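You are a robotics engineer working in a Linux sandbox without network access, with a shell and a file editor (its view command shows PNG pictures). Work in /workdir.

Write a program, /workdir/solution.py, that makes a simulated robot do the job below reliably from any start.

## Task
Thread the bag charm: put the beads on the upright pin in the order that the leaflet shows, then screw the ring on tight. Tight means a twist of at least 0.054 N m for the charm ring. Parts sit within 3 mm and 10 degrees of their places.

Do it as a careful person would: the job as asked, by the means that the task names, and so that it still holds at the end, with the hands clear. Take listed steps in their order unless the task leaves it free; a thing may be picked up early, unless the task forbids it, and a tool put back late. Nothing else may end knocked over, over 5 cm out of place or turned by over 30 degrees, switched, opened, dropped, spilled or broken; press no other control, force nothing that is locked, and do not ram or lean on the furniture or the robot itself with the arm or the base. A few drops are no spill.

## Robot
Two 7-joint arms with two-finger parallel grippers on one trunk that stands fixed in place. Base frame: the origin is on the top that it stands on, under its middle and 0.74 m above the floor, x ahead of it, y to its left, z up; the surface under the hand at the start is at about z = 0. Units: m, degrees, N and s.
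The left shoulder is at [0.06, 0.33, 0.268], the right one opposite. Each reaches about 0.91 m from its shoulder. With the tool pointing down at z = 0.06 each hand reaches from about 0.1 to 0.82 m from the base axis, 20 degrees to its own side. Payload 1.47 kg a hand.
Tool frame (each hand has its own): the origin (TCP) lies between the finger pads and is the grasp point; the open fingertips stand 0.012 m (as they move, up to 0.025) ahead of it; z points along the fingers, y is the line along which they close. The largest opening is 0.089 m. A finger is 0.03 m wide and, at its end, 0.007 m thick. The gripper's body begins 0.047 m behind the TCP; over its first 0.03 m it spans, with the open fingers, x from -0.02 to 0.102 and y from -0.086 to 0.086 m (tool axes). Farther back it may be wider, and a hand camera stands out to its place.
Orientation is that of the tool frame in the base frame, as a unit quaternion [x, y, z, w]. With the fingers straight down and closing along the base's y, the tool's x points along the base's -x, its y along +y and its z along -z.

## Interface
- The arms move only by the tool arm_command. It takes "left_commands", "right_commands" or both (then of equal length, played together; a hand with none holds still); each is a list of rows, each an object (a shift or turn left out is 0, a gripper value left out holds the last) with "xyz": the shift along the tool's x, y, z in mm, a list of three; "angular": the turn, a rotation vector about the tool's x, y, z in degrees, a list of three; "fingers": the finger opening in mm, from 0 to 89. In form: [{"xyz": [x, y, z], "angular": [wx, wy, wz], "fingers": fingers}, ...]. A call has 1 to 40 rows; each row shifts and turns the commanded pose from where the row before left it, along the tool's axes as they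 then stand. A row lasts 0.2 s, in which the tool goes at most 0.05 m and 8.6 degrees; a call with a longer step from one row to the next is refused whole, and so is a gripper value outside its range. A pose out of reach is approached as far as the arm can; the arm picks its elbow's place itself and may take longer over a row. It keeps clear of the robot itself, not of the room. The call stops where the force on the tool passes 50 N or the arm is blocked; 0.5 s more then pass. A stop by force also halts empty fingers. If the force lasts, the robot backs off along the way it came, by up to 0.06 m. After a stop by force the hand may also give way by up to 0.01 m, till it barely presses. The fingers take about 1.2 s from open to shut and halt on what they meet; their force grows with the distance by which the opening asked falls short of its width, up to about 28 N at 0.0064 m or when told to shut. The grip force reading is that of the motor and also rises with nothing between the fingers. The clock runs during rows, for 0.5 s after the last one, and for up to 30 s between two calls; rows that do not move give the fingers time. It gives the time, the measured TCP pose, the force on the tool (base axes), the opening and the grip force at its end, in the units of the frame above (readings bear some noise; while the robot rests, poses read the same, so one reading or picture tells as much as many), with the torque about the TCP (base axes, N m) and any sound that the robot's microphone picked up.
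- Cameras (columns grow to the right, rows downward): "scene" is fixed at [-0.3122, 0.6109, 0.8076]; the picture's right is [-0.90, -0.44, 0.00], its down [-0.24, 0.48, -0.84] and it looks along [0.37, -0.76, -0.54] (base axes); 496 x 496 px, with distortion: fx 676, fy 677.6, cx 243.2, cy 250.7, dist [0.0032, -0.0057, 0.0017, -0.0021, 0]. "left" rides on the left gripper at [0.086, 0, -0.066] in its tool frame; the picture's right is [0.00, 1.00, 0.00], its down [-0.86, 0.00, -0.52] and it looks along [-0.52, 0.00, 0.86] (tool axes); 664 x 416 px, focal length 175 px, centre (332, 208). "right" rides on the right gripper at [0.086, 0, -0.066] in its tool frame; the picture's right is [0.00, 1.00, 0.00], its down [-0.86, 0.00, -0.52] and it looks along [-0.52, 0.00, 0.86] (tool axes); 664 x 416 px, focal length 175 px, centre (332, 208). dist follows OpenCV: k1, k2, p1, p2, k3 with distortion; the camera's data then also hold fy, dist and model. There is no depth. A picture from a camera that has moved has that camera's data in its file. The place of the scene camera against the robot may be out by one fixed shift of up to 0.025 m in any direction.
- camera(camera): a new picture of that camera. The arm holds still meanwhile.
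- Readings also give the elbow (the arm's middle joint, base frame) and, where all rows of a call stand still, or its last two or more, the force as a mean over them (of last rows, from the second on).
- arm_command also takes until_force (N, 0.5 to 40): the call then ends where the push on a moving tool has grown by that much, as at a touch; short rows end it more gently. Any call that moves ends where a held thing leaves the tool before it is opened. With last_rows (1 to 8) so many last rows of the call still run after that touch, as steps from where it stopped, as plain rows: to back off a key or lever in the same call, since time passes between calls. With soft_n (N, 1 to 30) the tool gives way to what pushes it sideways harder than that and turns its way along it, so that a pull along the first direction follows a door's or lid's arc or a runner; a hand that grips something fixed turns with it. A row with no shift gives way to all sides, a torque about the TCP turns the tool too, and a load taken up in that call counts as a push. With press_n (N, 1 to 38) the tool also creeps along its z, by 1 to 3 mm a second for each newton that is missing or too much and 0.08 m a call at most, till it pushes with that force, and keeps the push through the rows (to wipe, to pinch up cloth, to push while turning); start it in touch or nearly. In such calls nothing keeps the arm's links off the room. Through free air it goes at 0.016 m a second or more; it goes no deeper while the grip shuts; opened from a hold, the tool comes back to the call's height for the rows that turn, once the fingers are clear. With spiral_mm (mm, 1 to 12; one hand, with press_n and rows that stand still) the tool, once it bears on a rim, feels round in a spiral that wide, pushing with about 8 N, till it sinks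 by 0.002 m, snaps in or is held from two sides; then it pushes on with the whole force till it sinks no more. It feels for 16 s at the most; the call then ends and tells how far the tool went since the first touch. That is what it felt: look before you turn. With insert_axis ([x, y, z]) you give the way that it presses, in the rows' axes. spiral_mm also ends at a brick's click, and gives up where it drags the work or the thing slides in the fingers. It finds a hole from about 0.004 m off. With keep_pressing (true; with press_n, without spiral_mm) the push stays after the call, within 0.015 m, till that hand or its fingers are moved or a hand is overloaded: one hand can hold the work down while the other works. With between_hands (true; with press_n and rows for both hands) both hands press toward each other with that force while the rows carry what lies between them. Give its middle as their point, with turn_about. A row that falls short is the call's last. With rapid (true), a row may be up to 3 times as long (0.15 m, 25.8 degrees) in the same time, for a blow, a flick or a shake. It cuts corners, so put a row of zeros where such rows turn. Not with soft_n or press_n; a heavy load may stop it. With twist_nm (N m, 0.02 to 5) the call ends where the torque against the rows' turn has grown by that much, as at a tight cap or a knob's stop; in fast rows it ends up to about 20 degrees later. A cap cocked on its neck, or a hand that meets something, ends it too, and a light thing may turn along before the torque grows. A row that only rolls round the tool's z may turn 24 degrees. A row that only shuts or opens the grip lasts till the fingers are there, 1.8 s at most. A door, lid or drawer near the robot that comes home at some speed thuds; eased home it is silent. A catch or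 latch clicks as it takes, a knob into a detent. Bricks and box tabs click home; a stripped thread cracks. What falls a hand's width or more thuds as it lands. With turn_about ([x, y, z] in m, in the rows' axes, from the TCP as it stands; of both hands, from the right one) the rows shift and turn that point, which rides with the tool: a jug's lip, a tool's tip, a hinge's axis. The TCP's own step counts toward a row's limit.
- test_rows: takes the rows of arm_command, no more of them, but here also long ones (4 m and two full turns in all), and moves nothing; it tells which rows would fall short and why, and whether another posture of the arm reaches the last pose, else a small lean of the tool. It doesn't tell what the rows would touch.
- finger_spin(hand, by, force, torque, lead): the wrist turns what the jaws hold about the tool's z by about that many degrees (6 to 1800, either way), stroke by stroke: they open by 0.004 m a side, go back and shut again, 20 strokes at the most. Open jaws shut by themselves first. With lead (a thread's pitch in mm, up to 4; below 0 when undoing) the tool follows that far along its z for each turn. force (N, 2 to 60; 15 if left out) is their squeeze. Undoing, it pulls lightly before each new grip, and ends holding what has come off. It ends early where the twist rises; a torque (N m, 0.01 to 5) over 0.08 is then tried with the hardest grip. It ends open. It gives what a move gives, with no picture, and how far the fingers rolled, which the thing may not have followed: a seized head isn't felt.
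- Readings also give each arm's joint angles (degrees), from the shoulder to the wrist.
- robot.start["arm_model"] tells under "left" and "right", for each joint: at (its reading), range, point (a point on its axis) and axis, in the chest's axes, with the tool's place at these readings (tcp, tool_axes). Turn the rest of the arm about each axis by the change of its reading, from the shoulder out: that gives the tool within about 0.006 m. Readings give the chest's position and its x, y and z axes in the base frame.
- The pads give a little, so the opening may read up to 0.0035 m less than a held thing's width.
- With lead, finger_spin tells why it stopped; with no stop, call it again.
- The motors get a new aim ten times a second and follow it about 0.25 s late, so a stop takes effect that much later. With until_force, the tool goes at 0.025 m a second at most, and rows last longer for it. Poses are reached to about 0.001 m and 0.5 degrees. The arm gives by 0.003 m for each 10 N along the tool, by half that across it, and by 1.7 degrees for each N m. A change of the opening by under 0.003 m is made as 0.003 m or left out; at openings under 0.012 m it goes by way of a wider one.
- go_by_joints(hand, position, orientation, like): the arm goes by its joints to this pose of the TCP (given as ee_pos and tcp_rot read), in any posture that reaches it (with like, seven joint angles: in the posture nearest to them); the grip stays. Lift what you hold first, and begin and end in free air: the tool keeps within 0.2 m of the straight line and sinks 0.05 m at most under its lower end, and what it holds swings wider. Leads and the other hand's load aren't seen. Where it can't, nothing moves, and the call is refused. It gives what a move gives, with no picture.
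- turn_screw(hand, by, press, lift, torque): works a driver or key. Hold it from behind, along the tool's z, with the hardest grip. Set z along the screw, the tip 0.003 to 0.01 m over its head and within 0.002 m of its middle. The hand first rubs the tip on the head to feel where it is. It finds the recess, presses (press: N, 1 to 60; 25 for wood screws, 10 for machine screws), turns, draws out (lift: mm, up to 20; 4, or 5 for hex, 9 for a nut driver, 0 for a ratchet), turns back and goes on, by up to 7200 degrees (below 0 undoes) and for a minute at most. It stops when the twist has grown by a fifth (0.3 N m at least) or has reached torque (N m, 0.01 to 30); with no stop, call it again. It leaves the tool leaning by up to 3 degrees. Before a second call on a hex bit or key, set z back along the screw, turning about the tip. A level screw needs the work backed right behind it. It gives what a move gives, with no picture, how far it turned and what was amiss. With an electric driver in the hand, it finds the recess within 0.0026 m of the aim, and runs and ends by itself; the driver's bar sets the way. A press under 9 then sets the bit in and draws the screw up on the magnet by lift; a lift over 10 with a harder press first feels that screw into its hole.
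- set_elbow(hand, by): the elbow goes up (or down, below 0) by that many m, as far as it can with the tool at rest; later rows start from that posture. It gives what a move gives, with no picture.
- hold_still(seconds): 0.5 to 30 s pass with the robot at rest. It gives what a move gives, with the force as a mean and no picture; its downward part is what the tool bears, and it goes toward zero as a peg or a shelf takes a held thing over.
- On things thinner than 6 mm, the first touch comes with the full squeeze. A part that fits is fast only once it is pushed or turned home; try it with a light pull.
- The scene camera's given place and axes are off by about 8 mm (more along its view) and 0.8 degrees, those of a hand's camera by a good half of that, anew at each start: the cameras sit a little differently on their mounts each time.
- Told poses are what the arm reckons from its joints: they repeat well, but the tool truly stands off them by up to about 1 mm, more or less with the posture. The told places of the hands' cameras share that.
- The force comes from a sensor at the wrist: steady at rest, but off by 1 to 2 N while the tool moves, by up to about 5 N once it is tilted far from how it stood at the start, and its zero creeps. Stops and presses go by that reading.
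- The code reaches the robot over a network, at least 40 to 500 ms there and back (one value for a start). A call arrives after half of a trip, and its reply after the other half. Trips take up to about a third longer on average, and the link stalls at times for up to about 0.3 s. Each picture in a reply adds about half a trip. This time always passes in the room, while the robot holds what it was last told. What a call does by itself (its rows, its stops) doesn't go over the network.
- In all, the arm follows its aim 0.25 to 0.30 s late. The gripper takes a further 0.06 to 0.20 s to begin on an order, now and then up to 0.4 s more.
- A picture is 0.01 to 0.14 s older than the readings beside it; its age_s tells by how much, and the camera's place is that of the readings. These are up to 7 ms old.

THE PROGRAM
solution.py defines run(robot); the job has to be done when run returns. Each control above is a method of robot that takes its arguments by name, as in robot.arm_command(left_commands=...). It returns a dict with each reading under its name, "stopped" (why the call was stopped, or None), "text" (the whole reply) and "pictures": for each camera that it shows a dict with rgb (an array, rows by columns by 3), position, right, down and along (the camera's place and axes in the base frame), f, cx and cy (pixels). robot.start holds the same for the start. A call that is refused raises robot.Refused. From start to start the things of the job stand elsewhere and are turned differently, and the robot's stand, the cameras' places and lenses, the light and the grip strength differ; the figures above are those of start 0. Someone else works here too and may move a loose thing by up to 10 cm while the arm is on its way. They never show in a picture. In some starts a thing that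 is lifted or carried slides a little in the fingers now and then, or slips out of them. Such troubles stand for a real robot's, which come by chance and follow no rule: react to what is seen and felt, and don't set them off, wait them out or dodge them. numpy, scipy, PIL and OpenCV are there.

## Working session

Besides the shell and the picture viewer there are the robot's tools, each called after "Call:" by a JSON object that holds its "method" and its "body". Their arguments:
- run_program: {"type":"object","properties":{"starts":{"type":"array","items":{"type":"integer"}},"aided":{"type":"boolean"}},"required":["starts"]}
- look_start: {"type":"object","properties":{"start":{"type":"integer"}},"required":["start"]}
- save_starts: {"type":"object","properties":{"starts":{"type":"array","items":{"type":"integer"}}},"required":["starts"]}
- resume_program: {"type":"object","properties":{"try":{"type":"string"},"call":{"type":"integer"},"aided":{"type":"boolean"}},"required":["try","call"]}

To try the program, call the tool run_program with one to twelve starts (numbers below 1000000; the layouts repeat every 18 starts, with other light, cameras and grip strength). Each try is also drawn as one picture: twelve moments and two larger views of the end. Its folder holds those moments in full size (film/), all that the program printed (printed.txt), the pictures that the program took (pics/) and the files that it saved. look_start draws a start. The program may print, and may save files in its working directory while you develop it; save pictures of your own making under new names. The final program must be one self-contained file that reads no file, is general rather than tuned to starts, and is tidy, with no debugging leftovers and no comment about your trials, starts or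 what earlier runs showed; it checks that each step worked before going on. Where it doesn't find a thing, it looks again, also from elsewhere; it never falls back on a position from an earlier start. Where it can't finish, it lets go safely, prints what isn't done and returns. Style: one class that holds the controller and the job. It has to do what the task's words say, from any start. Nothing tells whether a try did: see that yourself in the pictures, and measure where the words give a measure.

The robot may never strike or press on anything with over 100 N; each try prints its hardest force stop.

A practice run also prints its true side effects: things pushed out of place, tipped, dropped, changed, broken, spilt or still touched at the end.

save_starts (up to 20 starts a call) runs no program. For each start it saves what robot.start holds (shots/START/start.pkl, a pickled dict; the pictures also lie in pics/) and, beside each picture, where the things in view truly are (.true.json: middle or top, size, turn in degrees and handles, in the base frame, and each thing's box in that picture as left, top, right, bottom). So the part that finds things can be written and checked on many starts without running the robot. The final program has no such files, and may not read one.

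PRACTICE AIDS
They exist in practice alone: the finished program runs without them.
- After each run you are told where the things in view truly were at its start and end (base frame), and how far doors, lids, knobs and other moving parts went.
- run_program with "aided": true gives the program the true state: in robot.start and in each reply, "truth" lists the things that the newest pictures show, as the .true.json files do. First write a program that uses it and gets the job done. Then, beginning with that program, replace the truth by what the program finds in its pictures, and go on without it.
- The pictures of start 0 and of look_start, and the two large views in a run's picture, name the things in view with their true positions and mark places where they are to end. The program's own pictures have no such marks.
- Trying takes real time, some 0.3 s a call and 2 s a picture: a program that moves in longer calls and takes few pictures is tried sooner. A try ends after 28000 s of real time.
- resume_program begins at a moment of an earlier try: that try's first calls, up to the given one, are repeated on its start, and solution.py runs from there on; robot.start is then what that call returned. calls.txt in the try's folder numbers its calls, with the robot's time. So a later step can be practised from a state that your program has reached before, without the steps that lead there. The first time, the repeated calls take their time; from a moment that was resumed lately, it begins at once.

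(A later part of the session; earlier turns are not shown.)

```bash
cd /workdir; cat src/a_head.py; cat src/c_see.py
```

```text
"""Thread the bag charm: beads onto the pin in the leaflet's order, then screw the ring on.

Parts are taken with the hand leaning by 45 degrees, between the lowest corners of the
fingertips (the "toe"). The hand's camera then looks straight down on what is held, and
the hand can follow a bead all the way down the pin. Lengths are in m, angles in degrees.
"""
import contextlib
import itertools

import cv2
import numpy as np
from scipy import ndimage, optimize
from scipy.spatial import cKDTree
from scipy.spatial.transform import Rotation

HANDS = ("left", "right")
OTHER = {"left": "right", "right": "left"}
UP = np.array([0.0, 0.0, 1.0])

# The hand.
LEAN = 45.0
TOE = np.array([-0.015, 0.0, 0.0245])
TOE_LIFT = 0.001
NARROW, OPENING, WIDEST = 0.021, 0.026, 0.088
LEANS = np.array([-20, -12, -6, 0, 10, 20, 32, LEAN, 53, 60, 66])
TRAVEL_Z, SURVEY_Z = 0.19, 0.32

# The arm as balls (link, x, y, z from the shoulder, radius) in its folded posture.
FOLDED = np.array([0, 0, 0, 180, 0, 0, 0.0])
ARM_BALLS = np.array([
    (1, -0.01, 0.09, 0.0, 0.052), (1, -0.01, 0.07, 0.06, 0.052), (1, -0.01, 0.03, 0.12, 0.052),
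    (2, 0.0, 0.0, 0.18, 0.05), (2, 0.02, 0.0, 0.24, 0.05), (2, 0.052, 0.0, 0.293, 0.058),
    (3, 0.052, -0.06, 0.293, 0.05), (3, 0.09, -0.055, 0.24, 0.05), (3, 0.12, -0.02, 0.17, 0.05),
    (4, 0.13, 0.0, 0.1, 0.045), (4, 0.13, 0.045, 0.03, 0.045), (4, 0.13, 0.05, -0.05, 0.045),
    (5, 0.13, -0.005, -0.05, 0.048), (5, 0.206, 0.0, -0.04, 0.046), (5, 0.206, 0.0, -0.1, 0.042)])
PEDESTAL_BALLS = 5

# The robot refuses to move nearer than this to its own body.
BODY_MARGIN = 0.0115

# The parts: width and height.
SIZE = {"gold": (0.014, 0.008), "ring": (0.014, 0.033), "pink": (0.013, 0.013),
        "yellow": (0.013, 0.013), "teal": (0.016, 0.014), "white": (0.016, 0.014),
        "purple": (0.016, 0.014), "red": (0.016, 0.014), "black": (0.016, 0.014)}
HOLE = 0.0045
HUES = {"red": 357, "gold": 41, "yellow": 52, "teal": 186, "purple": 266, "pink": 335}
SQUARE = ("pink", "yellow")
ROUND = ("teal", "white", "purple", "red", "black")
LOOP_Z, LOOP_OPENING, LOOP_GRIP = 0.156, 0.034, np.array([0.0, 0.0, 0.0185])
LOOP_WIDTH, LOOP_WIRE = 0.0213, 0.0036
FIRST_TURN = 35.0
SNUG, TIGHT = 0.04, 0.1

# The station, about the pin: x along the mats, y towards the leaflet.
MAT_TOP, BLOCK_TOP, COLLAR_TOP, PIN_TOP = 0.006, 0.03, 0.033, 0.14
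BLOCK = (0.0, 0.0, 0.032, 0.023)
MATS = ((-0.125, -0.02, 0.045, 0.07), (0.125, -0.02, 0.045, 0.07))
PEGS = np.array([(x + dx, y + dy, MAT_TOP + 0.004) for x, y, _, _ in MATS
                 for dx in (-0.025, 0.025) for dy in (-0.05, 0.0, 0.05)])
BENCH = (-0.05, 0.1, 0.45, 0.35)
OTHER_LEAFLETS, BACK_LIMIT = np.array([(-0.96, 0.19, 0.0), (0.89, 0.19, 0.0)]), 0.44

# The leaflet's face, from the middle of its lower edge: its size and the lines between its panels.
LEAFLET_TOP, LEAFLET_WIDTH, LEAFLET_SLOPE = 0.265, 0.43, 60.0
COLUMNS = np.linspace(-0.202, 0.202, 5)
ROWS = np.linspace(0.2725, 0.012, 4)
BEAD_PANELS = range(1, 9)

# Parts are sought on a level this far over their feet; fine strips are sampled in these steps.
MAP_LIFT, STRIP_STEP = 0.007, 0.0002
GLARE = 200

# An upright bead's hole is sure to show within the first range, and a tilt can be told within the second.
CLOSE_RANGE, FAIR_RANGE = 0.22, 0.3

# What it adds to a route's cost if a part has to be set down elsewhere first.
DETOUR = 6.0


class CharmThreader:
    """The controller and the job."""

    def __init__(self, robot):
        self.robot = robot
        self.now = dict(robot.start)
        self.random = np.random.default_rng(0)
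        self.arm, self.mount = {}, {}
        for hand in HANDS:
            self.load_arm(hand)
            self.calibrate(hand)
        self.hand = HANDS[0]
        self.held = None
        self.threaders = HANDS
        self.refused = {hand: [] for hand in HANDS}
        self.station = None
        self.leaflet = None
        self.needed = []
        self.parts = []
        self.waiting = []
        self.lookouts = []
        self.lost_at = None
        self.unseen = []
        self.stack_top = COLLAR_TOP

    @property
    def pin(self):
        """The pin's tip, in the middle of its play."""
        return np.r_[self.station[:2], PIN_TOP]

    # ------------------------------------------------------------------ pictures

    @staticmethod
    def pixels(view, points):
        """Where the points show in a view: column and row."""
        seen = (points - view["position"]) @ view["axes"]
        return view["f"] * seen[..., :2] / np.maximum(seen[..., 2:], 1e-3) + [view["cx"] - 0.5, view["cy"] - 0.5]

    @staticmethod
    def rays(view, pixels):
        """The directions in which a view's pixels look."""
        slopes = (pixels - [view["cx"] - 0.5, view["cy"] - 0.5]) / view["f"]
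        return slopes @ view["axes"].T[:2] + view["axes"][:, 2]

    @staticmethod
    def sample(image, pixels):
        return ndimage.map_coordinates(image, [pixels[..., 1], pixels[..., 0]], order=1, cval=np.nan)

    def beside(self, image, ends, offsets, count=8):
        """Samples along lines between pixels, one array for each offset to the lines' left."""
        first, run = ends[..., :1, :], np.diff(ends, axis=-2)
        left = run[..., ::-1] * [1, -1] / (np.linalg.norm(run, axis=-1, keepdims=True) + 1e-9)
        line = first + run * (np.arange(count)[:, None] + 0.5) / count
        return np.array([self.sample(image, line + offset * left) for offset in offsets])

    def contrast(self, image, ends, gaps, full):
        """How much brighter the image is left of each line than right of it, from -1 to 1."""
        step = self.beside(image, ends, gaps) - self.beside(image, ends, np.negative(gaps))
        return np.nan_to_num(np.tanh(step / full)).mean((0, -1))

    def fit(self, score, guesses, spread, rounds=14):
        """The best numbers near the guesses and their score, by a random search that narrows."""
        best = np.atleast_2d(guesses)
        for narrowing in 0.72 ** np.arange(rounds):
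            noise = narrowing * np.multiply(spread, self.random.normal(size=(240, len(spread))))
            tries = np.vstack([best, best[self.random.integers(len(best), size=240)] + noise])
            scores = score(tries)
            best = tries[np.argsort(-scores)[:8]]
        return best[0], scores.max()

    def calibrate(self, hand):
        """Find how the hand's camera sits on its mount, from the outline of the fingertips."""
        picture, (place, tool) = self.robot.start["pictures"][hand], self.pose(hand)
        opening = self.now[hand + "_grip_width"]
        edges = np.array([[(-15.4, 0, -30), (-15.4, 0, -3)], [(-13, 0, 0), (11, 0, 0)],
                          [(14, 2.5, 0), (14, 6.5, 0)], [(14, 7.5, -1), (14, 7.5, -15)]]) / 1000
        edges += [0, opening / 2, self.finger_reach(opening)]
        edges = np.vstack([edges, edges[:, ::-1] * [1, -1, 1]])
        position = (picture["position"] - place) @ tool
        axes = tool.T @ np.column_stack([picture[name] for name in ("right", "down", "along")])
        grey = ndimage.gaussian_filter(picture["rgb"].mean(2), 0.7)

        def score(errors):
            rolled = Rotation.from_rotvec(errors[:, 3:] * axes[:, 2]).as_matrix() @ axes
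            view = dict(picture, position=position + errors[:, None, None, :3], axes=rolled[:, None])
            return self.contrast(grey, self.pixels(view, edges), (1, 1.5, 5), 80).mean(1)

        error, _ = self.fit(score, np.zeros(4), (0.005, 0.005, 0.006, 0.01), 18)
        roll = Rotation.from_rotvec(error[3] * axes[:, 2]).as_matrix()
        self.mount[hand] = position + error[:3], roll @ axes

    def develop(self, picture, camera):
        """Make a view of a picture: true pose, even colours, and blanks where the robot is in the way."""
        view = dict(picture, axes=np.column_stack([picture[name] for name in ("right", "down", "along")]))
        if camera in HANDS:
            (place, tool), (position, axes) = self.pose(camera), self.mount[camera]
            view.update(position=place + tool @ position, axes=tool @ axes)
        rgb = cv2.GaussianBlur(picture["rgb"].astype(np.float32), (0, 0), 0.6) + 1
        tints = (rgb / rgb.mean(2, keepdims=True))[(rgb.min(2) > 40) & (rgb.max(2) < 200)][::20]
        cast = np.median(tints, axis=0)
        for _ in range(5):
            cast = np.average(tints, axis=0, weights=1 / (((tints - cast) ** 2).sum(1) + 0.002) ** 2)
        view.update(self.layers(rgb / cast))
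        view["blank"] = np.where(self.behind_robot(view, camera), np.nan, 0.0)
        return view

    @staticmethod
    def layers(rgb):
        rgb = np.nan_to_num(rgb, nan=1.0).astype(np.float32)
        return {"rgb": rgb, "hsv": cv2.cvtColor(rgb, cv2.COLOR_RGB2HSV), "light": np.log(rgb.mean(2))}

    def colours_at(self, view, points):
        pixels = self.pixels(view, points)
        return np.stack([self.sample(view["rgb"][..., i], pixels) for i in range(3)], -1)

    def behind_robot(self, view, camera):
        """Marks the pixels that show the robot itself."""
        height, width = view["rgb"].shape[:2]
        rays = self.rays(view, np.stack(np.meshgrid(np.arange(1.5, width, 4), np.arange(1.5, height, 4)), -1))
        rays /= np.linalg.norm(rays, axis=2, keepdims=True)
        balls = [(x, y, z, 0.046) for x, y in self.robot_posts()[2:4, :2] for z in np.arange(0.03, 0.3, 0.03)]
        for hand in HANDS:
            centres, radii = self.body(hand, np.array([self.now[hand + "_joint angles"]]), self.now[hand + "_grip_width"])
            keep = (radii < 0.01) | (np.arange(len(radii)) < len(ARM_BALLS)) | (hand != camera)
            balls += list(np.column_stack([centres[0], radii])[keep])
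        offsets, radii = np.array(balls)[:, :3] - view["position"], np.array(balls)[:, 3]
        hidden = (rays @ offsets.T > np.sqrt(np.abs((offsets ** 2).sum(1) - radii ** 2))).any(2)
        if camera in HANDS:
            hidden[int(0.7 * len(hidden)):, int(0.2 * width / 4):int(0.8 * width / 4)] = True
        return cv2.resize(hidden.astype(np.uint8), (width, height)) > 0

    def look(self):
        return self.develop(self.robot.camera(camera=self.hand)["pictures"][self.hand], self.hand)

    @staticmethod
    def tinted(view, hue, within, saturation):
        """How well each pixel has this hue and at least this saturation, from 0 to 1."""
        off = np.abs((view["hsv"][..., 0] - hue + 180) % 360 - 180)
        return np.clip(3 - 2 * off / within, 0, 1) * np.clip(view["hsv"][..., 1] / saturation, 0, 1) ** 2

    # ------------------------------------------------------------------ station and leaflet

    def placed(self, points, frames):
        """Points given in each of the frames (x, y, heading), in the base frame."""
        x, y, heading = np.reshape(np.transpose(frames), (3, -1) + (1,) * (np.ndim(points) - 1))
        return (points[..., :1] * self.level(heading) + points[..., 1:2] * self.level(heading + 90)
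                + points[..., 2:] * UP + np.stack([x, y, 0 * x], -1))

    def box_outline(self, view, frames, box, top):
        """The outline of a flat box of the station as lines between pixels, for each frame."""
        corners = np.array([(box[0] + x * box[2], box[1] + y * box[3], top)
                            for x, y in ((1, -1), (1, 1), (-1, 1), (-1, -1), (1, -1))])
        ends = self.placed(np.stack([corners[:-1], corners[1:]], 1), frames)
        facing = np.cross(view["position"] - ends[:, :, 0], ends[:, :, 1] - ends[:, :, 0])[..., 2] > 0
        ends[facing, :, 2] = 0.0
        return self.pixels(view, ends)

    def fit_station(self, views, guesses, spread):
        """The station's frame near the guesses: a wooden block between two dark mats. And its score."""
        layers = [(view, self.tinted(view, 30, 14, 0.35) + view["blank"], view["blank"] - view["light"])
                  for view in views]

        def score(frames):
            block = mats = 0.0
            for view, wood, dark in layers:
                block += self.contrast(wood, self.box_outline(view, frames, BLOCK, BLOCK_TOP), (1, 4), 1.0).mean(1)
                for mat in MATS:
                    mats += self.contrast(dark, self.box_outline(view, frames, mat, MAT_TOP), (1, 4), 0.3).mean(1)
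            return np.maximum(block, 0.01) * (0.2 * len(views) + mats) / len(views) ** 2

        return self.fit(score, guesses, (spread, spread, 600 * spread))

    def find_station(self, view):
        """The likeliest frame of the station in a view, and its score."""
        grid = np.stack(np.meshgrid(np.arange(-0.3, 1, 0.005), np.arange(-1.1, 1.1, 0.005), [0.02]), -1)[:, :, 0]
        wood = np.nan_to_num(self.sample(self.tinted(view, 30, 14, 0.35) + view["blank"], self.pixels(view, grid)))
        spot = ndimage.gaussian_filter(wood, 3) - 1.5 * ndimage.gaussian_filter(wood, 11)
        peaks = spot == ndimage.maximum_filter(spot, 15)
        return max((self.fit_station([view], [(x, y, turn) for turn in range(0, 360, 10)], 0.01)
                    for x, y, _ in grid[peaks][np.argsort(-spot[peaks])[:3]]), key=lambda found: found[1])

    def on_leaflet(self, across, up, frames):
        """Points of the leaflet's face in the base frame, for each frame of its lower edge."""
        slope = np.radians(LEAFLET_SLOPE)
        return self.placed(np.stack([across, up * np.cos(slope), up * np.sin(slope)], -1), frames)

    def fit_leaflet(self, views, guesses):
        """The leaflet's frame near the guesses, and its score.

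        It is known by the lines between its panels and by the gold disc in the last one.
        """
        lines = np.array([[(x, ROWS[0]), (x, ROWS[-1])] for x in COLUMNS]
                         + [[(x, y), (0.0, y)] for y in ROWS[:-1] for x in COLUMNS[[0, -1]]])
        disc = 0.02 * self.level(np.arange(0, 360, 45)) + [COLUMNS[-2:].mean(), ROWS[-2:].mean() - 0.006, 0]
        golds = [self.tinted(view, 42, 8, 0.45) + view["blank"] for view in views]
        for blur, spread in ((4, 0.012), (1.2, 0.004)):
            layers = [self.thin_lines(view, blur) for view in views]

            def score(frames):
                ends, total = self.on_leaflet(lines[..., 0], lines[..., 1], frames), 0.0
                spots = self.on_leaflet(disc[:, 0], disc[:, 1], frames)
                for view, layer, gold in zip(views, layers, golds):
                    pixels = self.pixels(view, ends)
                    turn = np.exp(-2j * np.radians(self.bearing(np.diff(pixels, axis=-2))))
                    total += np.nan_to_num((self.beside(layer, pixels, [0], 16)[0] * turn).real).mean((1, 2))
                    total += 0.04 * np.nan_to_num(self.sample(gold, self.pixels(view, spots))).mean(1)
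                return total

            guesses, quality = self.fit(score, guesses, (spread, spread, 200 * spread), 8)
        return guesses, quality

    @staticmethod
    def thin_lines(view, blur):
        """Thin dark lines as complex numbers: how clear they are, and twice their direction."""
        xx, yy, xy = (ndimage.gaussian_filter(view["light"], 1.2, order=order) for order in ((0, 2), (2, 0), (1, 1)))
< truncated lines 295-337 >
...)
                    if self.box_distance(point, box, 1.0) < 0.001], default=0.0)

    def in_sight(self, eye, points):
        """Which of the points neither the leaflet, the pin, its block nor a post of the robot hides from the eye."""
        line = points + np.linspace(0.0, 0.9, 40)[:, None, None] * (eye - points)
        posts = np.vstack([self.robot_posts(), self.pin_posts()])
        clear = np.minimum(self.post_distance(line, posts)[0].min(-1), self.box_distance(line, BLOCK, BLOCK_TOP)) > -0.002
        if self.leaflet is not None:
            clear &= self.leaflet_distance(line, self.leaflet) > -0.002
        return clear.all(0)

    @staticmethod
    def attitudes(kind):
        """The ways to rest that a part's outline tells apart: tilt, and yaw or the heading towards which it tilts."""
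        spans = {"ring": [(0, 180), (104, 360)], "gold": [(0, 1), (90, 180)]}.get(kind, [(0, 90 if kind in SQUARE else 1)])
        return [(tilt, yaw) for tilt, end in spans for yaw in range(0, end, 10 if tilt else 5)]

    def solids(self, kind):
        """An upright part as convex clouds of points, about its middle; for the ring, that of its nut."""
        width, height = SIZE[kind]
        rim = self.level(np.arange(0, 360, 20))
        if kind in ROUND:
            return [np.vstack([np.sqrt(width ** 2 / 4 - z ** 2) * rim + z * UP for z in np.linspace(-height, height, 7) / 2])]
        if kind == "ring":
            spokes = self.level(np.arange(0, 361, 30))
            wire = (0.0097 * spokes[:, [0, 2, 1]] + 0.0165 * UP)[:, None] + 0.0018 * np.vstack([np.eye(3), -np.eye(3)])
            return [np.vstack([width / 2 * rim + z * UP for z in (-0.005, 0.005)]), *np.hstack([wire[:-1], wire[1:]])]
        if kind in SQUARE:
            rim = np.sqrt(2) * self.level(np.arange(45, 360, 90))
        return [np.vstack([width / 2 * rim + z * UP for z in (-height / 2, height / 2)])]

    def silhouette(self, kind, tilt, yaw, eye, level):
        """How a part covers a map in mm at this level over its foot, seen from an eye that far from the foot."""
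        turn = Rotation.from_euler("ZYZ", (yaw, tilt, 90 * (tilt > 0)), degrees=True).as_matrix()
        clouds = [(cloud @ turn.T, 255) for cloud in self.solids(kind)]
        middle = -clouds[0][0][:, 2].min() * UP
        if kind != "ring":
            end = np.sign(eye @ turn[:, 2]) * SIZE[kind][1] / 2 * UP
            clouds.append(((HOLE / 2 * self.level(np.arange(0, 360, 30)) + end) @ turn.T, 80))
        canvas = np.zeros((4 * 65, 4 * 65), np.uint8)
        for cloud, shade in clouds:
            rays = np.vstack([MAP_LIFT * UP, cloud + middle]) - eye
            flat = rays[:, :2] * (level - eye[2]) / rays[:, 2:]
            outline = cv2.convexHull(np.int32(16 * (4000 * (flat[1:] - flat[0]) + 129.5)))
            cv2.fillConvexPoly(canvas, outline, shade, shift=4)
        shape = cv2.resize(canvas, (65, 65), interpolation=cv2.INTER_AREA) / np.float32(255)
        return cv2.GaussianBlur(shape, (0, 0), np.hypot(5.5 * np.linalg.norm(eye), 0.8))

    @staticmethod
    def goldness(top, rim):
        """How far a pale blob's colours speak for gold that glares: brighter than white, and with a warm rim."""
        warmth = np.percentile((rim[:, 0] - rim[:, 2]) / (rim[:, 0] + 30), 75)
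        return np.clip((np.median(top, 0).min() - GLARE) / 1500 + warmth / 2 - 0.07, -0.1, 0.05)

    def kinds_by_colour(self, top, rim):
        """The kinds of part that may have these colours, each with a bonus to its likeness."""
        hue, saturation, _ = self.layers(np.median(top, 0)[None, None])["hsv"][0, 0]
        if saturation < 0.13:
            return dict(dict.fromkeys(("gold", "ring"), self.goldness(top, rim)), white=0.0)
        name = min(HUES, key=lambda kind: abs(self.wrap(hue - HUES[kind])))
        if name not in ("gold", "yellow"):
            return {name: 0.0}
        yellowness = min((hue - 44.5) / 3, (saturation - 0.42) / 0.1)
        return {"gold": 0.0, "ring": 0.0, "yellow": 0.04 * np.clip(yellowness, -1, 1)}

    def match(self, view, patch, foot, kinds):
        """The kind, place and attitude of the part that best explains a patch of a level map about this foot."""
        eye, found = view["position"] - foot, []
        for kind, bonus in kinds.items():
            for tilt, yaw in self.attitudes(kind):
                shape = self.silhouette(kind, tilt, yaw, eye, MAT_TOP + MAP_LIFT - foot[2])
                overlap = cv2.matchTemplate(patch, shape, cv2.TM_CCORR) / np.linalg.norm(shape) / np.linalg.norm(patch)
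                row, column = np.add(np.unravel_index(overlap[1:-1, 1:-1].argmax(), overlap[2:, 2:].shape), 1)
                near = overlap[row - 1:row + 2, column - 1:column + 2]
                nudge = [(c - a) / max(2 * (2 * b - a - c), 1e-4) for a, b, c in (near[1], near[:, 1])]
                shift = np.clip(nudge, -1, 1) + [column, row] - len(overlap) // 2
                found.append({"kind": kind, "tilt": tilt, "yaw": yaw, "at": foot + np.r_[shift, 0] / 1000,
                              "likeness": near[1, 1] + bonus - 0.03 * (tilt > 0)})
        best = max(found, key=lambda part: part["likeness"])
        rival = max([part["likeness"] for part in found if part["kind"] != best["kind"]], default=0.0)
        return dict(best, lead=min(best["likeness"] - rival, 0.03))

    def hole_axis(self, view, part):
        """The direction from a bead's middle to the darkest pit on it, and how deep that looks."""
        radius = SIZE[part["kind"]][1] / 2
        middle, steps = part["at"] + radius * UP, np.mgrid[-24:25, -24:25, :1].T[0] / 2000
        facing = Rotation.align_vectors([view["position"] - middle], [UP])[0].as_matrix()
        light = ndimage.grey_opening(self.layers(self.colours_at(view, middle + steps @ facing.T))["light"], 7)
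        xx, yy, xy = (ndimage.gaussian_filter(light, 2.6, order=order) for order in ((0, 2), (2, 0), (1, 1)))
        pits = 2 * (xx + yy - np.hypot(xx - yy, 2 * xy)) * (np.linalg.norm(steps, axis=2) < radius)
        step = steps.reshape(-1, 3)[pits.argmax()]
        return facing @ (step + np.sqrt(abs(radius ** 2 - step @ step)) * UP) / radius, pits.max()

    def judge(self, view, part):
        """Add to a part its range, longer in a slanting view, a bead's tilt by its hole, and whether the tilt is sure."""
        eye, (axis, depth) = view["position"] - part["at"], self.hole_axis(view, part)
        part["range"] = eye @ eye / eye[2]
        outlined = part["kind"] in ("ring", "gold")
        part["sure"] = part["range"] < FAIR_RANGE and (outlined or depth > 0.05)
        if part["kind"] == "gold" and part["sure"] and not part["tilt"] and (depth < 0.05 or axis[2] < 0.8):
            part["likeness"] -= 0.1
        if outlined:
            return part
        if not part["sure"]:
            return dict(part, tilt=90 * (part["range"] < CLOSE_RANGE and (depth < 0.03 or axis[2] < 0.88)))
        if part["kind"] in SQUARE and axis[2] < 0.6:
            return dict(part, tilt=90, yaw=self.bearing(axis) + self.wrap(part["yaw"] - self.bearing(axis), 90))
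        if part["kind"] in ROUND and axis[2] < 0.88:
            return dict(part, tilt=np.clip(np.degrees(np.arccos(axis[2])), 43, 90), yaw=self.bearing(axis))
        return part

    def blobs(self, flat):
        """The bead-sized blobs in a level map: row, column, the blob cut out, and the kinds that it may be."""
        rgb, light, saturation = flat["rgb"], flat["light"], flat["hsv"][..., 1]
        pale, dark = light - 3 * np.maximum(saturation - 0.12, 0), -light - saturation
        gold, *tints = (self.tinted(flat, hue, within, 0.12) * np.sqrt(np.ptp(rgb, axis=2) / 60)
                        for hue, within in ((48, 22), (186, 25), (266, 25), (346, 20)))
        gold = np.where(rgb.min(2) > GLARE, ndimage.grey_closing(gold, 9), gold)
        gold_on_wood = self.tinted(flat, 47, 9, 0.3)
        maps = [(light, 0.08, 90), (pale, 0.15, 75), (dark, 0.2, 90)]
        maps += [(tint, 0.25, 55) for tint in [gold, gold_on_wood] + tints]
        for shown, least, closed in maps:
            spot = cv2.GaussianBlur(shown, (0, 0), 4) - cv2.GaussianBlur(shown, (0, 0), 8)
            for row, column, inner, rim, outer in self.peaks(spot, least / 2):
                inside, outside = np.percentile(shown[inner], 30), np.percentile(shown[outer], closed)
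                if inside - outside > least:
                    kinds = {"black": 0.0} if shown is dark else self.kinds_by_colour(rgb[inner], rgb[rim])
                    yield row, column, self.cut_out(shown[row - 40:row + 41, column - 40:column + 41], inside, outside), kinds

    def white_rounds(self, flat):
        """Row, column and clearness of the outlines of white beads, which show even on ground as pale as they are."""
        rgb, light, saturation = flat["rgb"], flat["light"], flat["hsv"][..., 1]
        slope = sum(unit * ndimage.gaussian_filter(light, 1, order=order) for unit, order in ((1, (0, 1)), (1j, (1, 0))))
        edges = slope ** 2 / (abs(slope) ** 2 + 0.012 ** 2)
        cells = np.add.outer(1j * np.arange(-11, 12), np.arange(-11, 12))
        band = np.exp(-(abs(cells) - 8.2) ** 2)
        circle = band / band.sum() * np.exp(2j * np.angle(cells))
        roundness = cv2.filter2D(edges.real, -1, circle.real) + cv2.filter2D(edges.imag, -1, circle.imag)
        for row, column, inner, rim, outer in self.peaks(roundness, 0.6):
            if (np.median(saturation[inner]) < 0.11 and self.goldness(rgb[inner], rgb[rim]) < -0.04
                    and np.median(light[inner]) > np.median(light[outer]) - 0.05):
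                yield row, column, roundness[row, column]

    def peaks(self, spot, least):
        """Row and column of the peaks of a level map, and the cells on a bead there, on its rim and round it."""
        tops, circle = (spot == ndimage.maximum_filter(spot, 15)) & (spot > least), self.level(np.arange(0, 360, 18))
        for cell in np.argwhere(tops[40:-40, 40:-40]) + 40:
            yield *cell, *(tuple(np.rint(cell + radius * circle[:, :2]).astype(int).T) for radius in (4.7, 7.4, 12))

    def foot_under(self, view, point, height):
        """The foot of a part which the view shows at this point of the level map, `height` over that foot."""
        ray = point - view["position"]
        feet = [point + ray * (top + height - point[2]) / ray[2] - height * UP for top in (BLOCK_TOP, MAT_TOP, 0.0)]
        return next(foot for foot in feet if self.ground_at(foot) > foot[2] - 0.001)

    def shows(self, view, foot, radius):
        """True if the view looks down on all within the radius round this place."""
        around, offset = foot + MAP_LIFT * UP + radius * self.level(np.arange(0, 360, 30)), view["position"] - foot
        return (np.hypot(*offset[:2]) < offset[2] + 0.03 and self.in_sight(view["position"], around).all()
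                and np.isfinite(self.sample(view["blank"], self.pixels(view, around))).all())

    def find_parts(self, view, middle):
        """The parts that a view shows within 0.25 m of the middle."""
        steps = np.arange(-290, 291) / 1000
        grid = middle * [1, 1, 0] + np.stack(np.meshgrid(steps, steps, [MAT_TOP + MAP_LIFT]), -1)[:, :, 0]
        flat, found = self.layers(self.colours_at(view, grid)), []
        for row, column, patch, kinds in self.blobs(flat):
            foot = self.foot_under(view, grid[row, column], MAP_LIFT)
            if self.shows(view, foot, 0.008):
                found.append(self.match(view, patch, foot, kinds))
        for row, column, clearness in self.white_rounds(flat):
            foot = self.foot_under(view, grid[row, column], MAP_LIFT)
            if (clearness > 0.72 or foot[2] < MAT_TOP / 2) and self.shows(view, foot, 0.008):
                found.append({"kind": "white", "tilt": 0, "yaw": 0, "at": foot, "likeness": 0.87 + clearness / 15, "lead": 0.01})
        farthest = max(0.3, np.linalg.norm((middle - self.pin)[:2]) + 0.12)
        found = [self.judge(view, part) for part in found
                 if 0.011 < np.linalg.norm((part["at"] - self.pin)[:2]) < farthest]
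        found = [part for part in found if part["likeness"] > (0.85 if part["at"][2] > MAT_TOP / 2 else 0.9)]
        found.sort(key=lambda part: -part["likeness"])
        return [part for i, part in enumerate(found)
                if all(np.linalg.norm(part["at"] - better["at"]) > 0.011 for better in found[:i])]

    @staticmethod
    def cut_out(window, inside, outside):
        """The blob in the middle of a window, scaled from the level outside it to the level inside."""
        patch = np.clip((window - outside) / (inside - outside), 0, 1.2)
        blobs, _ = ndimage.label(cv2.GaussianBlur(patch, (0, 0), 1.5) > 0.35)
        own = blobs == np.bincount(blobs[35:46, 35:46].ravel(), minlength=2)[1:].argmax() + 1
        patch = patch * ndimage.binary_dilation(ndimage.binary_fill_holes(own), iterations=3) + 1e-6
        return cv2.GaussianBlur(np.float32(patch), (0, 0), 0.8)

    def slopes(self, view, points):
        """The edges met along the last axis of a grid of points STRIP_STEP apart, by colour, from -1 to 1."""
        shades = np.log(self.colours_at(view, points))
        return np.tanh(np.nan_to_num(ndimage.gaussian_filter1d(shades, 1.5, axis=-2, order=1)) / 0.04)

    def pin_offset(self, view):
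        """The level direction across a view of the pin, how far along it the pin's end stands, and how surely.

        The end, with a bead close under it, is the line about which the view is most like its mirror image.
        """
        across = self.level(self.bearing(self.pin - view["position"]) + 90)
        up, out = STRIP_STEP * np.mgrid[-110:20:3, -80:81][..., None]
        edges = ndimage.gaussian_filter1d(self.slopes(view, self.pin + up * UP + out * across), 2, axis=0)
        columns = np.arange(-30, 31)
        reach = 45 if self.stack_top > PIN_TOP - 0.035 else 14
        likeness = -np.sum([edges[:, 80 + columns - k] * edges[:, 80 + columns + k] for k in range(2, reach)], 0)
        likeness = likeness.mean((0, 2)) * np.exp(-(columns / 45) ** 2)
        return across, columns[likeness.argmax()] * STRIP_STEP, likeness.max()

    def held_likeness(self, view, aheads):
        """How well the edges between the fingers suit the held part, for each of these steps ahead of the toe."""
        kind, (forward, left) = self.held["kind"], self.level(self.heading() + np.array([0, 90]))
        aside, ahead = STRIP_STEP * np.mgrid[-28:29, -110:111][..., None]
        edges = self.slopes(view, self.where() + MAP_LIFT * UP + ahead * forward + aside * left)
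        rim = np.sqrt(SIZE[kind][0] ** 2 / 4 - (kind not in SQUARE) * aside[:, :1] ** 2) / STRIP_STEP
        return -np.mean([edges[:, 110 + aheads - k] * edges[:, 110 + aheads + k] * np.exp(-((k - rim) / 6) ** 2)
                         for k in range(8, 50)], axis=(0, 1, 3))
```

```bash
cd /workdir; sed -n 183,232p src/c_see.py; cat runs/029_start25/trace.txt | head -60
```

```text
    @staticmethod
    def thin_lines(view, blur):
        """Thin dark lines as complex numbers: how clear they are, and twice their direction."""
        xx, yy, xy = (ndimage.gaussian_filter(view["light"], 1.2, order=order) for order in ((0, 2), (2, 0), (1, 1)))
        turn = yy - xx - 2j * xy
        depth = ndimage.grey_closing(view["light"], size=7) - view["light"]
        lines = turn / (np.abs(turn) + 0.005) * np.tanh(depth / 0.06) * (xx + yy > 0)
        return ndimage.gaussian_filter(lines, blur) + view["blank"]

    def find_leaflet(self, views):
        """Search for the leaflet behind the mats."""
        across, back, turn = np.mgrid[-0.25:0.25:0.02, 0.03:0.3:0.015, -32:33:4].reshape(3, -1)
        places = self.placed(np.column_stack([across, back, 0 * turn]), self.station)[0]
        return self.fit_leaflet(views, np.column_stack([places[:, :2], self.station[2] + turn]))

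    def colour_name(self, rgb, paper):
        """The bead colour that this is, beside paper of that colour; None if it is too washed out to tell."""
        hue, saturation, value = self.layers((rgb / paper)[None, None])["hsv"][0, 0]
        if saturation < (0.1 if value > 0.55 else 0.25):
            return "white" if value > 0.55 else "black"
        return min(HUES, key=lambda kind: abs(self.wrap(hue - HUES[kind]))) if saturation > 0.18 else None

    def panel_spots(self, panel):
        """Where a panel shows its bead, in the drawing and in the corner, and then bare paper."""
        right, top = COLUMNS[panel % 4 + 1], ROWS[panel // 4]
        across, up = np.mgrid[-0.003:0.0031:0.0015, -0.002:0.0021:0.002].reshape(2, 1, -1)
        across = across + right - np.array([[0.0505], [0.0105], [0.025]])
        return self.on_leaflet(across, up + top - np.array([[0.0335], [0.009], [0.04]]), self.leaflet)[0]

    def read_panel(self, views, panel):
        """The bead in a panel of the leaflet, or None unless sharp views agree on it."""
        (*spots, paper), votes = self.panel_spots(panel), {}
        for view in views:
            for spot in spots:
                pixels = self.pixels(view, np.vstack([spot, paper]))
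                if np.isfinite(self.sample(view["blank"], pixels)).all():
                    name = self.colour_name(*np.median(self.colours_at(view, np.array([spot, paper])), axis=1))
                    sharpness = np.linalg.eigvalsh(np.cov(pixels[:len(spot)].T))[0]
                    votes[name] = votes.get(name, 0.0) + (min(sharpness, 1.5) if name else 0.0)
        best = max(votes, key=votes.get, default=None)
        return best if best and 4 * votes[best] - 3 * sum(votes.values()) > 0.6 else None

    # ------------------------------------------------------------------ parts

    def ground_at(self, point):
        """The height of what a part at this point stands on."""
        return max([top for box, top in zip(MATS + (BLOCK,), (MAT_TOP, MAT_TOP, BLOCK_TOP))
                    if self.box_distance(point, box, 1.0) < 0.001], default=0.0)

    def in_sight(self, eye, points):
  arm l n1  t1 [0.3875, -0.0544, 0.344] F [0.0, 0.0, -0.3] Tz 0.01 w 0.0887 [  43    6    7   91   -1   83 -130] 
  arm l n1 26.0 t3 [0.3875, -0.0546, 0.3443] F [0.0, -0.1, -0.3] Tz 0.0 w 0.026 [  43    6    7   91   -1   83 -130] 
  arm r n4  t4 [0.0674, -0.7294, 0.3443] F [-0.4, -0.4, -0.4] Tz 0.01 w 0.0887 [-87 -15  -2 114   0  82  92] 
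  arm r n1 26.0 t7 [0.0674, -0.7296, 0.3442] F [-0.6, -0.3, -0.3] Tz 0.01 w 0.0265 [-87 -15  -2 114   0  82  92] 
 plans left [(0.62, [57, -18, 7, 130, 49, 41, -71], 2)]
 plans right [(0.79, [9, -18, 45, 114, -7, 120, 152], 2)]
 plans left [(0.07, [17, -6, -18, 102, 4, 92, -141], 2)]
  go_ l n0  t10 [0.4723, 0.3219, 0.3547] F [-0.4, -0.7, -0.8] Tz 0.0 w 0.026 [  16   -6  -17  102    4   92 -141] 
  go_ r n0  t12 [0.3558, -0.4377, 0.3357] F [-0.8, 0.1, 0.2] Tz 0.03 w 0.0265 [-38 -16  21 114  -4 101 122] 
  go_ r n0  t15 [0.2135, -0.153, 0.3482] F [-0.4, -0.1, 0.4] Tz 0.06 w 0.0265 [  8 -18  46 114  -7 120 151] 
GO right {'cost': 0.503} 6.3s
  arm r n1 {'until_force': 5} t16 [0.2129, -0.1527, 0.348] F [-1.0, 0.5, 0.2] Tz 0.12 w 0.0265 [  8 -19  46 114  -7 120 151] 
 LOOK 0 look_at survey
 plans left [(0.76, [59, -31, -2, 159, 61, 37, -96], 3)]
 plans right [(1.15, [116, 19, -54, 107, 5, 106, 165], 2)]
 plans right [(0.23, [35, -26, -40, 123, -60, 92, 110], 2)]
  go_ r n0  t20 [0.3608, -0.3477, 0.388] F [-0.3, 0.0, -0.1] Tz 0.04 w 0.0265 [ 20 -22   5 119 -33 106 130] 
  go_ r n0  t22 [0.383, -0.5929, 0.3557] F [-0.7, 0.0, 0.4] Tz 0.09 w 0.0265 [ 34 -26 -39 123 -59  92 110] 
  go_ l n0  t24 [0.3686, 0.0475, 0.3798] F [-2.1, -1.5, -2.2] Tz 0.14 w 0.026 [  37  -20   -9  119   30   75 -112] 
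  go_ l n0  t27 [0.1951, -0.0306, 0.2179] F [-2.8, -2.0, -2.5] Tz 0.23 w 0.026 [ 59 -31  -2 159  61  38 -96] 
GO left {'cost': 0.604} 9.4s
  arm l n1 {'until_force': 5} t28 [0.1952, -0.0306, 0.2179] F [-2.8, -1.9, -2.5] Tz 0.21 w 0.026 [ 59 -31  -2 159  61  38 -96] 
 LOOK 1 look_at survey
 plans left [(0.8, [50, 17, 24, 112, 54, 28, -86], 2)]
 plans right [(0.63, [-115, -32, -14, 151, 13, 100, -154], 2)]
  go_ l n0  t30 [0.2064, -0.2852, 0.2175] F [-3.0, -1.8, -3.0] Tz 0.24 w 0.026 [ 48  17  25 112  54  27 -86] 
GO left {'cost': 0.648} 2.2s
  arm l n1 {'until_force': 5} t31 [0.2066, -0.285, 0.2184] F [-3.0, -1.8, -2.7] Tz 0.22 w 0.026 [ 48  17  25 112  54  27 -86] 
 LOOK 2 look_at survey
  parts yel whi red gol whi rin pur pin whi
  parts red gol pur whi bla yel? whi? gol? rin? pin? whi?
  parts yel tea rin gol pin whi red? gol? pur? whi? bla?
 plans left [(2.15, [49, -31, 7, 157, 50, 14, -55], 2)]
 plans right [(2.12, [70, 9, -1, 105, -30, 100, 140], 3)]
  go_ l n0  t39 [0.3146, -0.0171, 0.2633] F [-2.5, -0.5, -2.0] Tz 0.27 w 0.026 [ 50 -31   7 157  51  13 -55] 
GO left {'cost': 2.024} 5.2s
  arm l n1 {'until_force': 5} t40 [0.3148, -0.0173, 0.2634] F [-2.6, -0.6, -1.7] Tz 0.29 w 0.026 [ 48 -31   8 157  49  14 -53] 
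 LOOK 3 look_at survey
 plans left [(2.61, [32, -25, -11, 151, 48, 60, -113], 3)]
 plans right [(2.57, [67, 26, 18, 89, -28, 107, 155], 3)]
  go_ l n0  t42 [0.3257, 0.0334, 0.3038] F [-2.2, -1.2, -2.1] Tz 0.22 w 0.026 [ 37 -34  -1 146  39  49 -71] 
  go_ l n0  t44 [0.3155, 0.0832, 0.2178] F [-3.1, -2.2, -2.4] Tz 0.25 w 0.026 [  32  -25  -12  152   48   60 -113] 
GO left {'cost': 2.471} 3.4s
  arm l n1 {'until_force': 5} t44 [0.3155, 0.0831, 0.2179] F [-3.1, -2.2, -2.6] Tz 0.24 w 0.026 [  32  -25  -12  152   48   60 -113] 
 LOOK 4 look_at survey
 plans left [(3.87, [20, -2, 0, 128, 43, 77, -128], 2)]
 plans right [(3.11, [74, 27, 8, 87, -24, 107, 153], 3)]
 plans left [(0.08, [15, -22, -32, 125, 35, 71, -94], 2)]
  go_ l n0  t47 [0.4774, 0.3343, 0.356] F [-2.4, -0.3, -1.9] Tz 0.24 w 0.026 [ 14 -22 -31 125  36  71 -94] 
  go_ r n0  t50 [0.4695, -0.2236, 0.5302] F [-0.2, -0.1, 0.3] Tz 0.02 w 0.0265 [ 49   7  -9  70 -48 121 111] 
  go_ r n0  t53 [0.2281, 0.079, 0.2189] F [-0.1, -0.2, 0.2] Tz 0.01 w 0.0265 [ 75  26   7  87 -24 107 153] 
GO right {'cost': 2.812} 7.1s
  arm r n1 {'until_force': 5} t54 [0.2263, 0.0807, 0.2175] F [-0.1, -0.3, 0.3] Tz 0.03 w 0.0265 [ 75  27   7  87 -24 107 153] 
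 LOOK 5 look_at survey
 plans left [(4.47, [99, -54, -9, 171, -61, 51, 92], 2)]
 plans right [(3.26, [7, -31, -7, 154, 42, 74, -122], 3)]
  go_ r n0  t57 [0.2756, -0.0077, 0.3071] F [-0.5, -0.3, 0.1] Tz 0.04 w 0.0265 [ 57  12   5  89  -7 113  86] 
  go_ r n0  t59 [0.2835, -0.0864, 0.3964] F [-0.6, 0.3, 0.1] Tz 0.06 w 0.0265 [ 42  -3  -2  92  10 120  20] 
  go_ r n0  t61 [0.2957, -0.1119, 0.3392] F [-0.8, 0.2, 0.3] Tz 0.03 w 0.0265 [ 31 -12  -4 113  20 104 -27] 
  go_ r n0  t63 [0.3057, -0.1422, 0.2817] F [-0.6, 0.5, 0.5] Tz 0.02 w 0.0265 [ 18 -21  -5 134  31  89 -75] 
```

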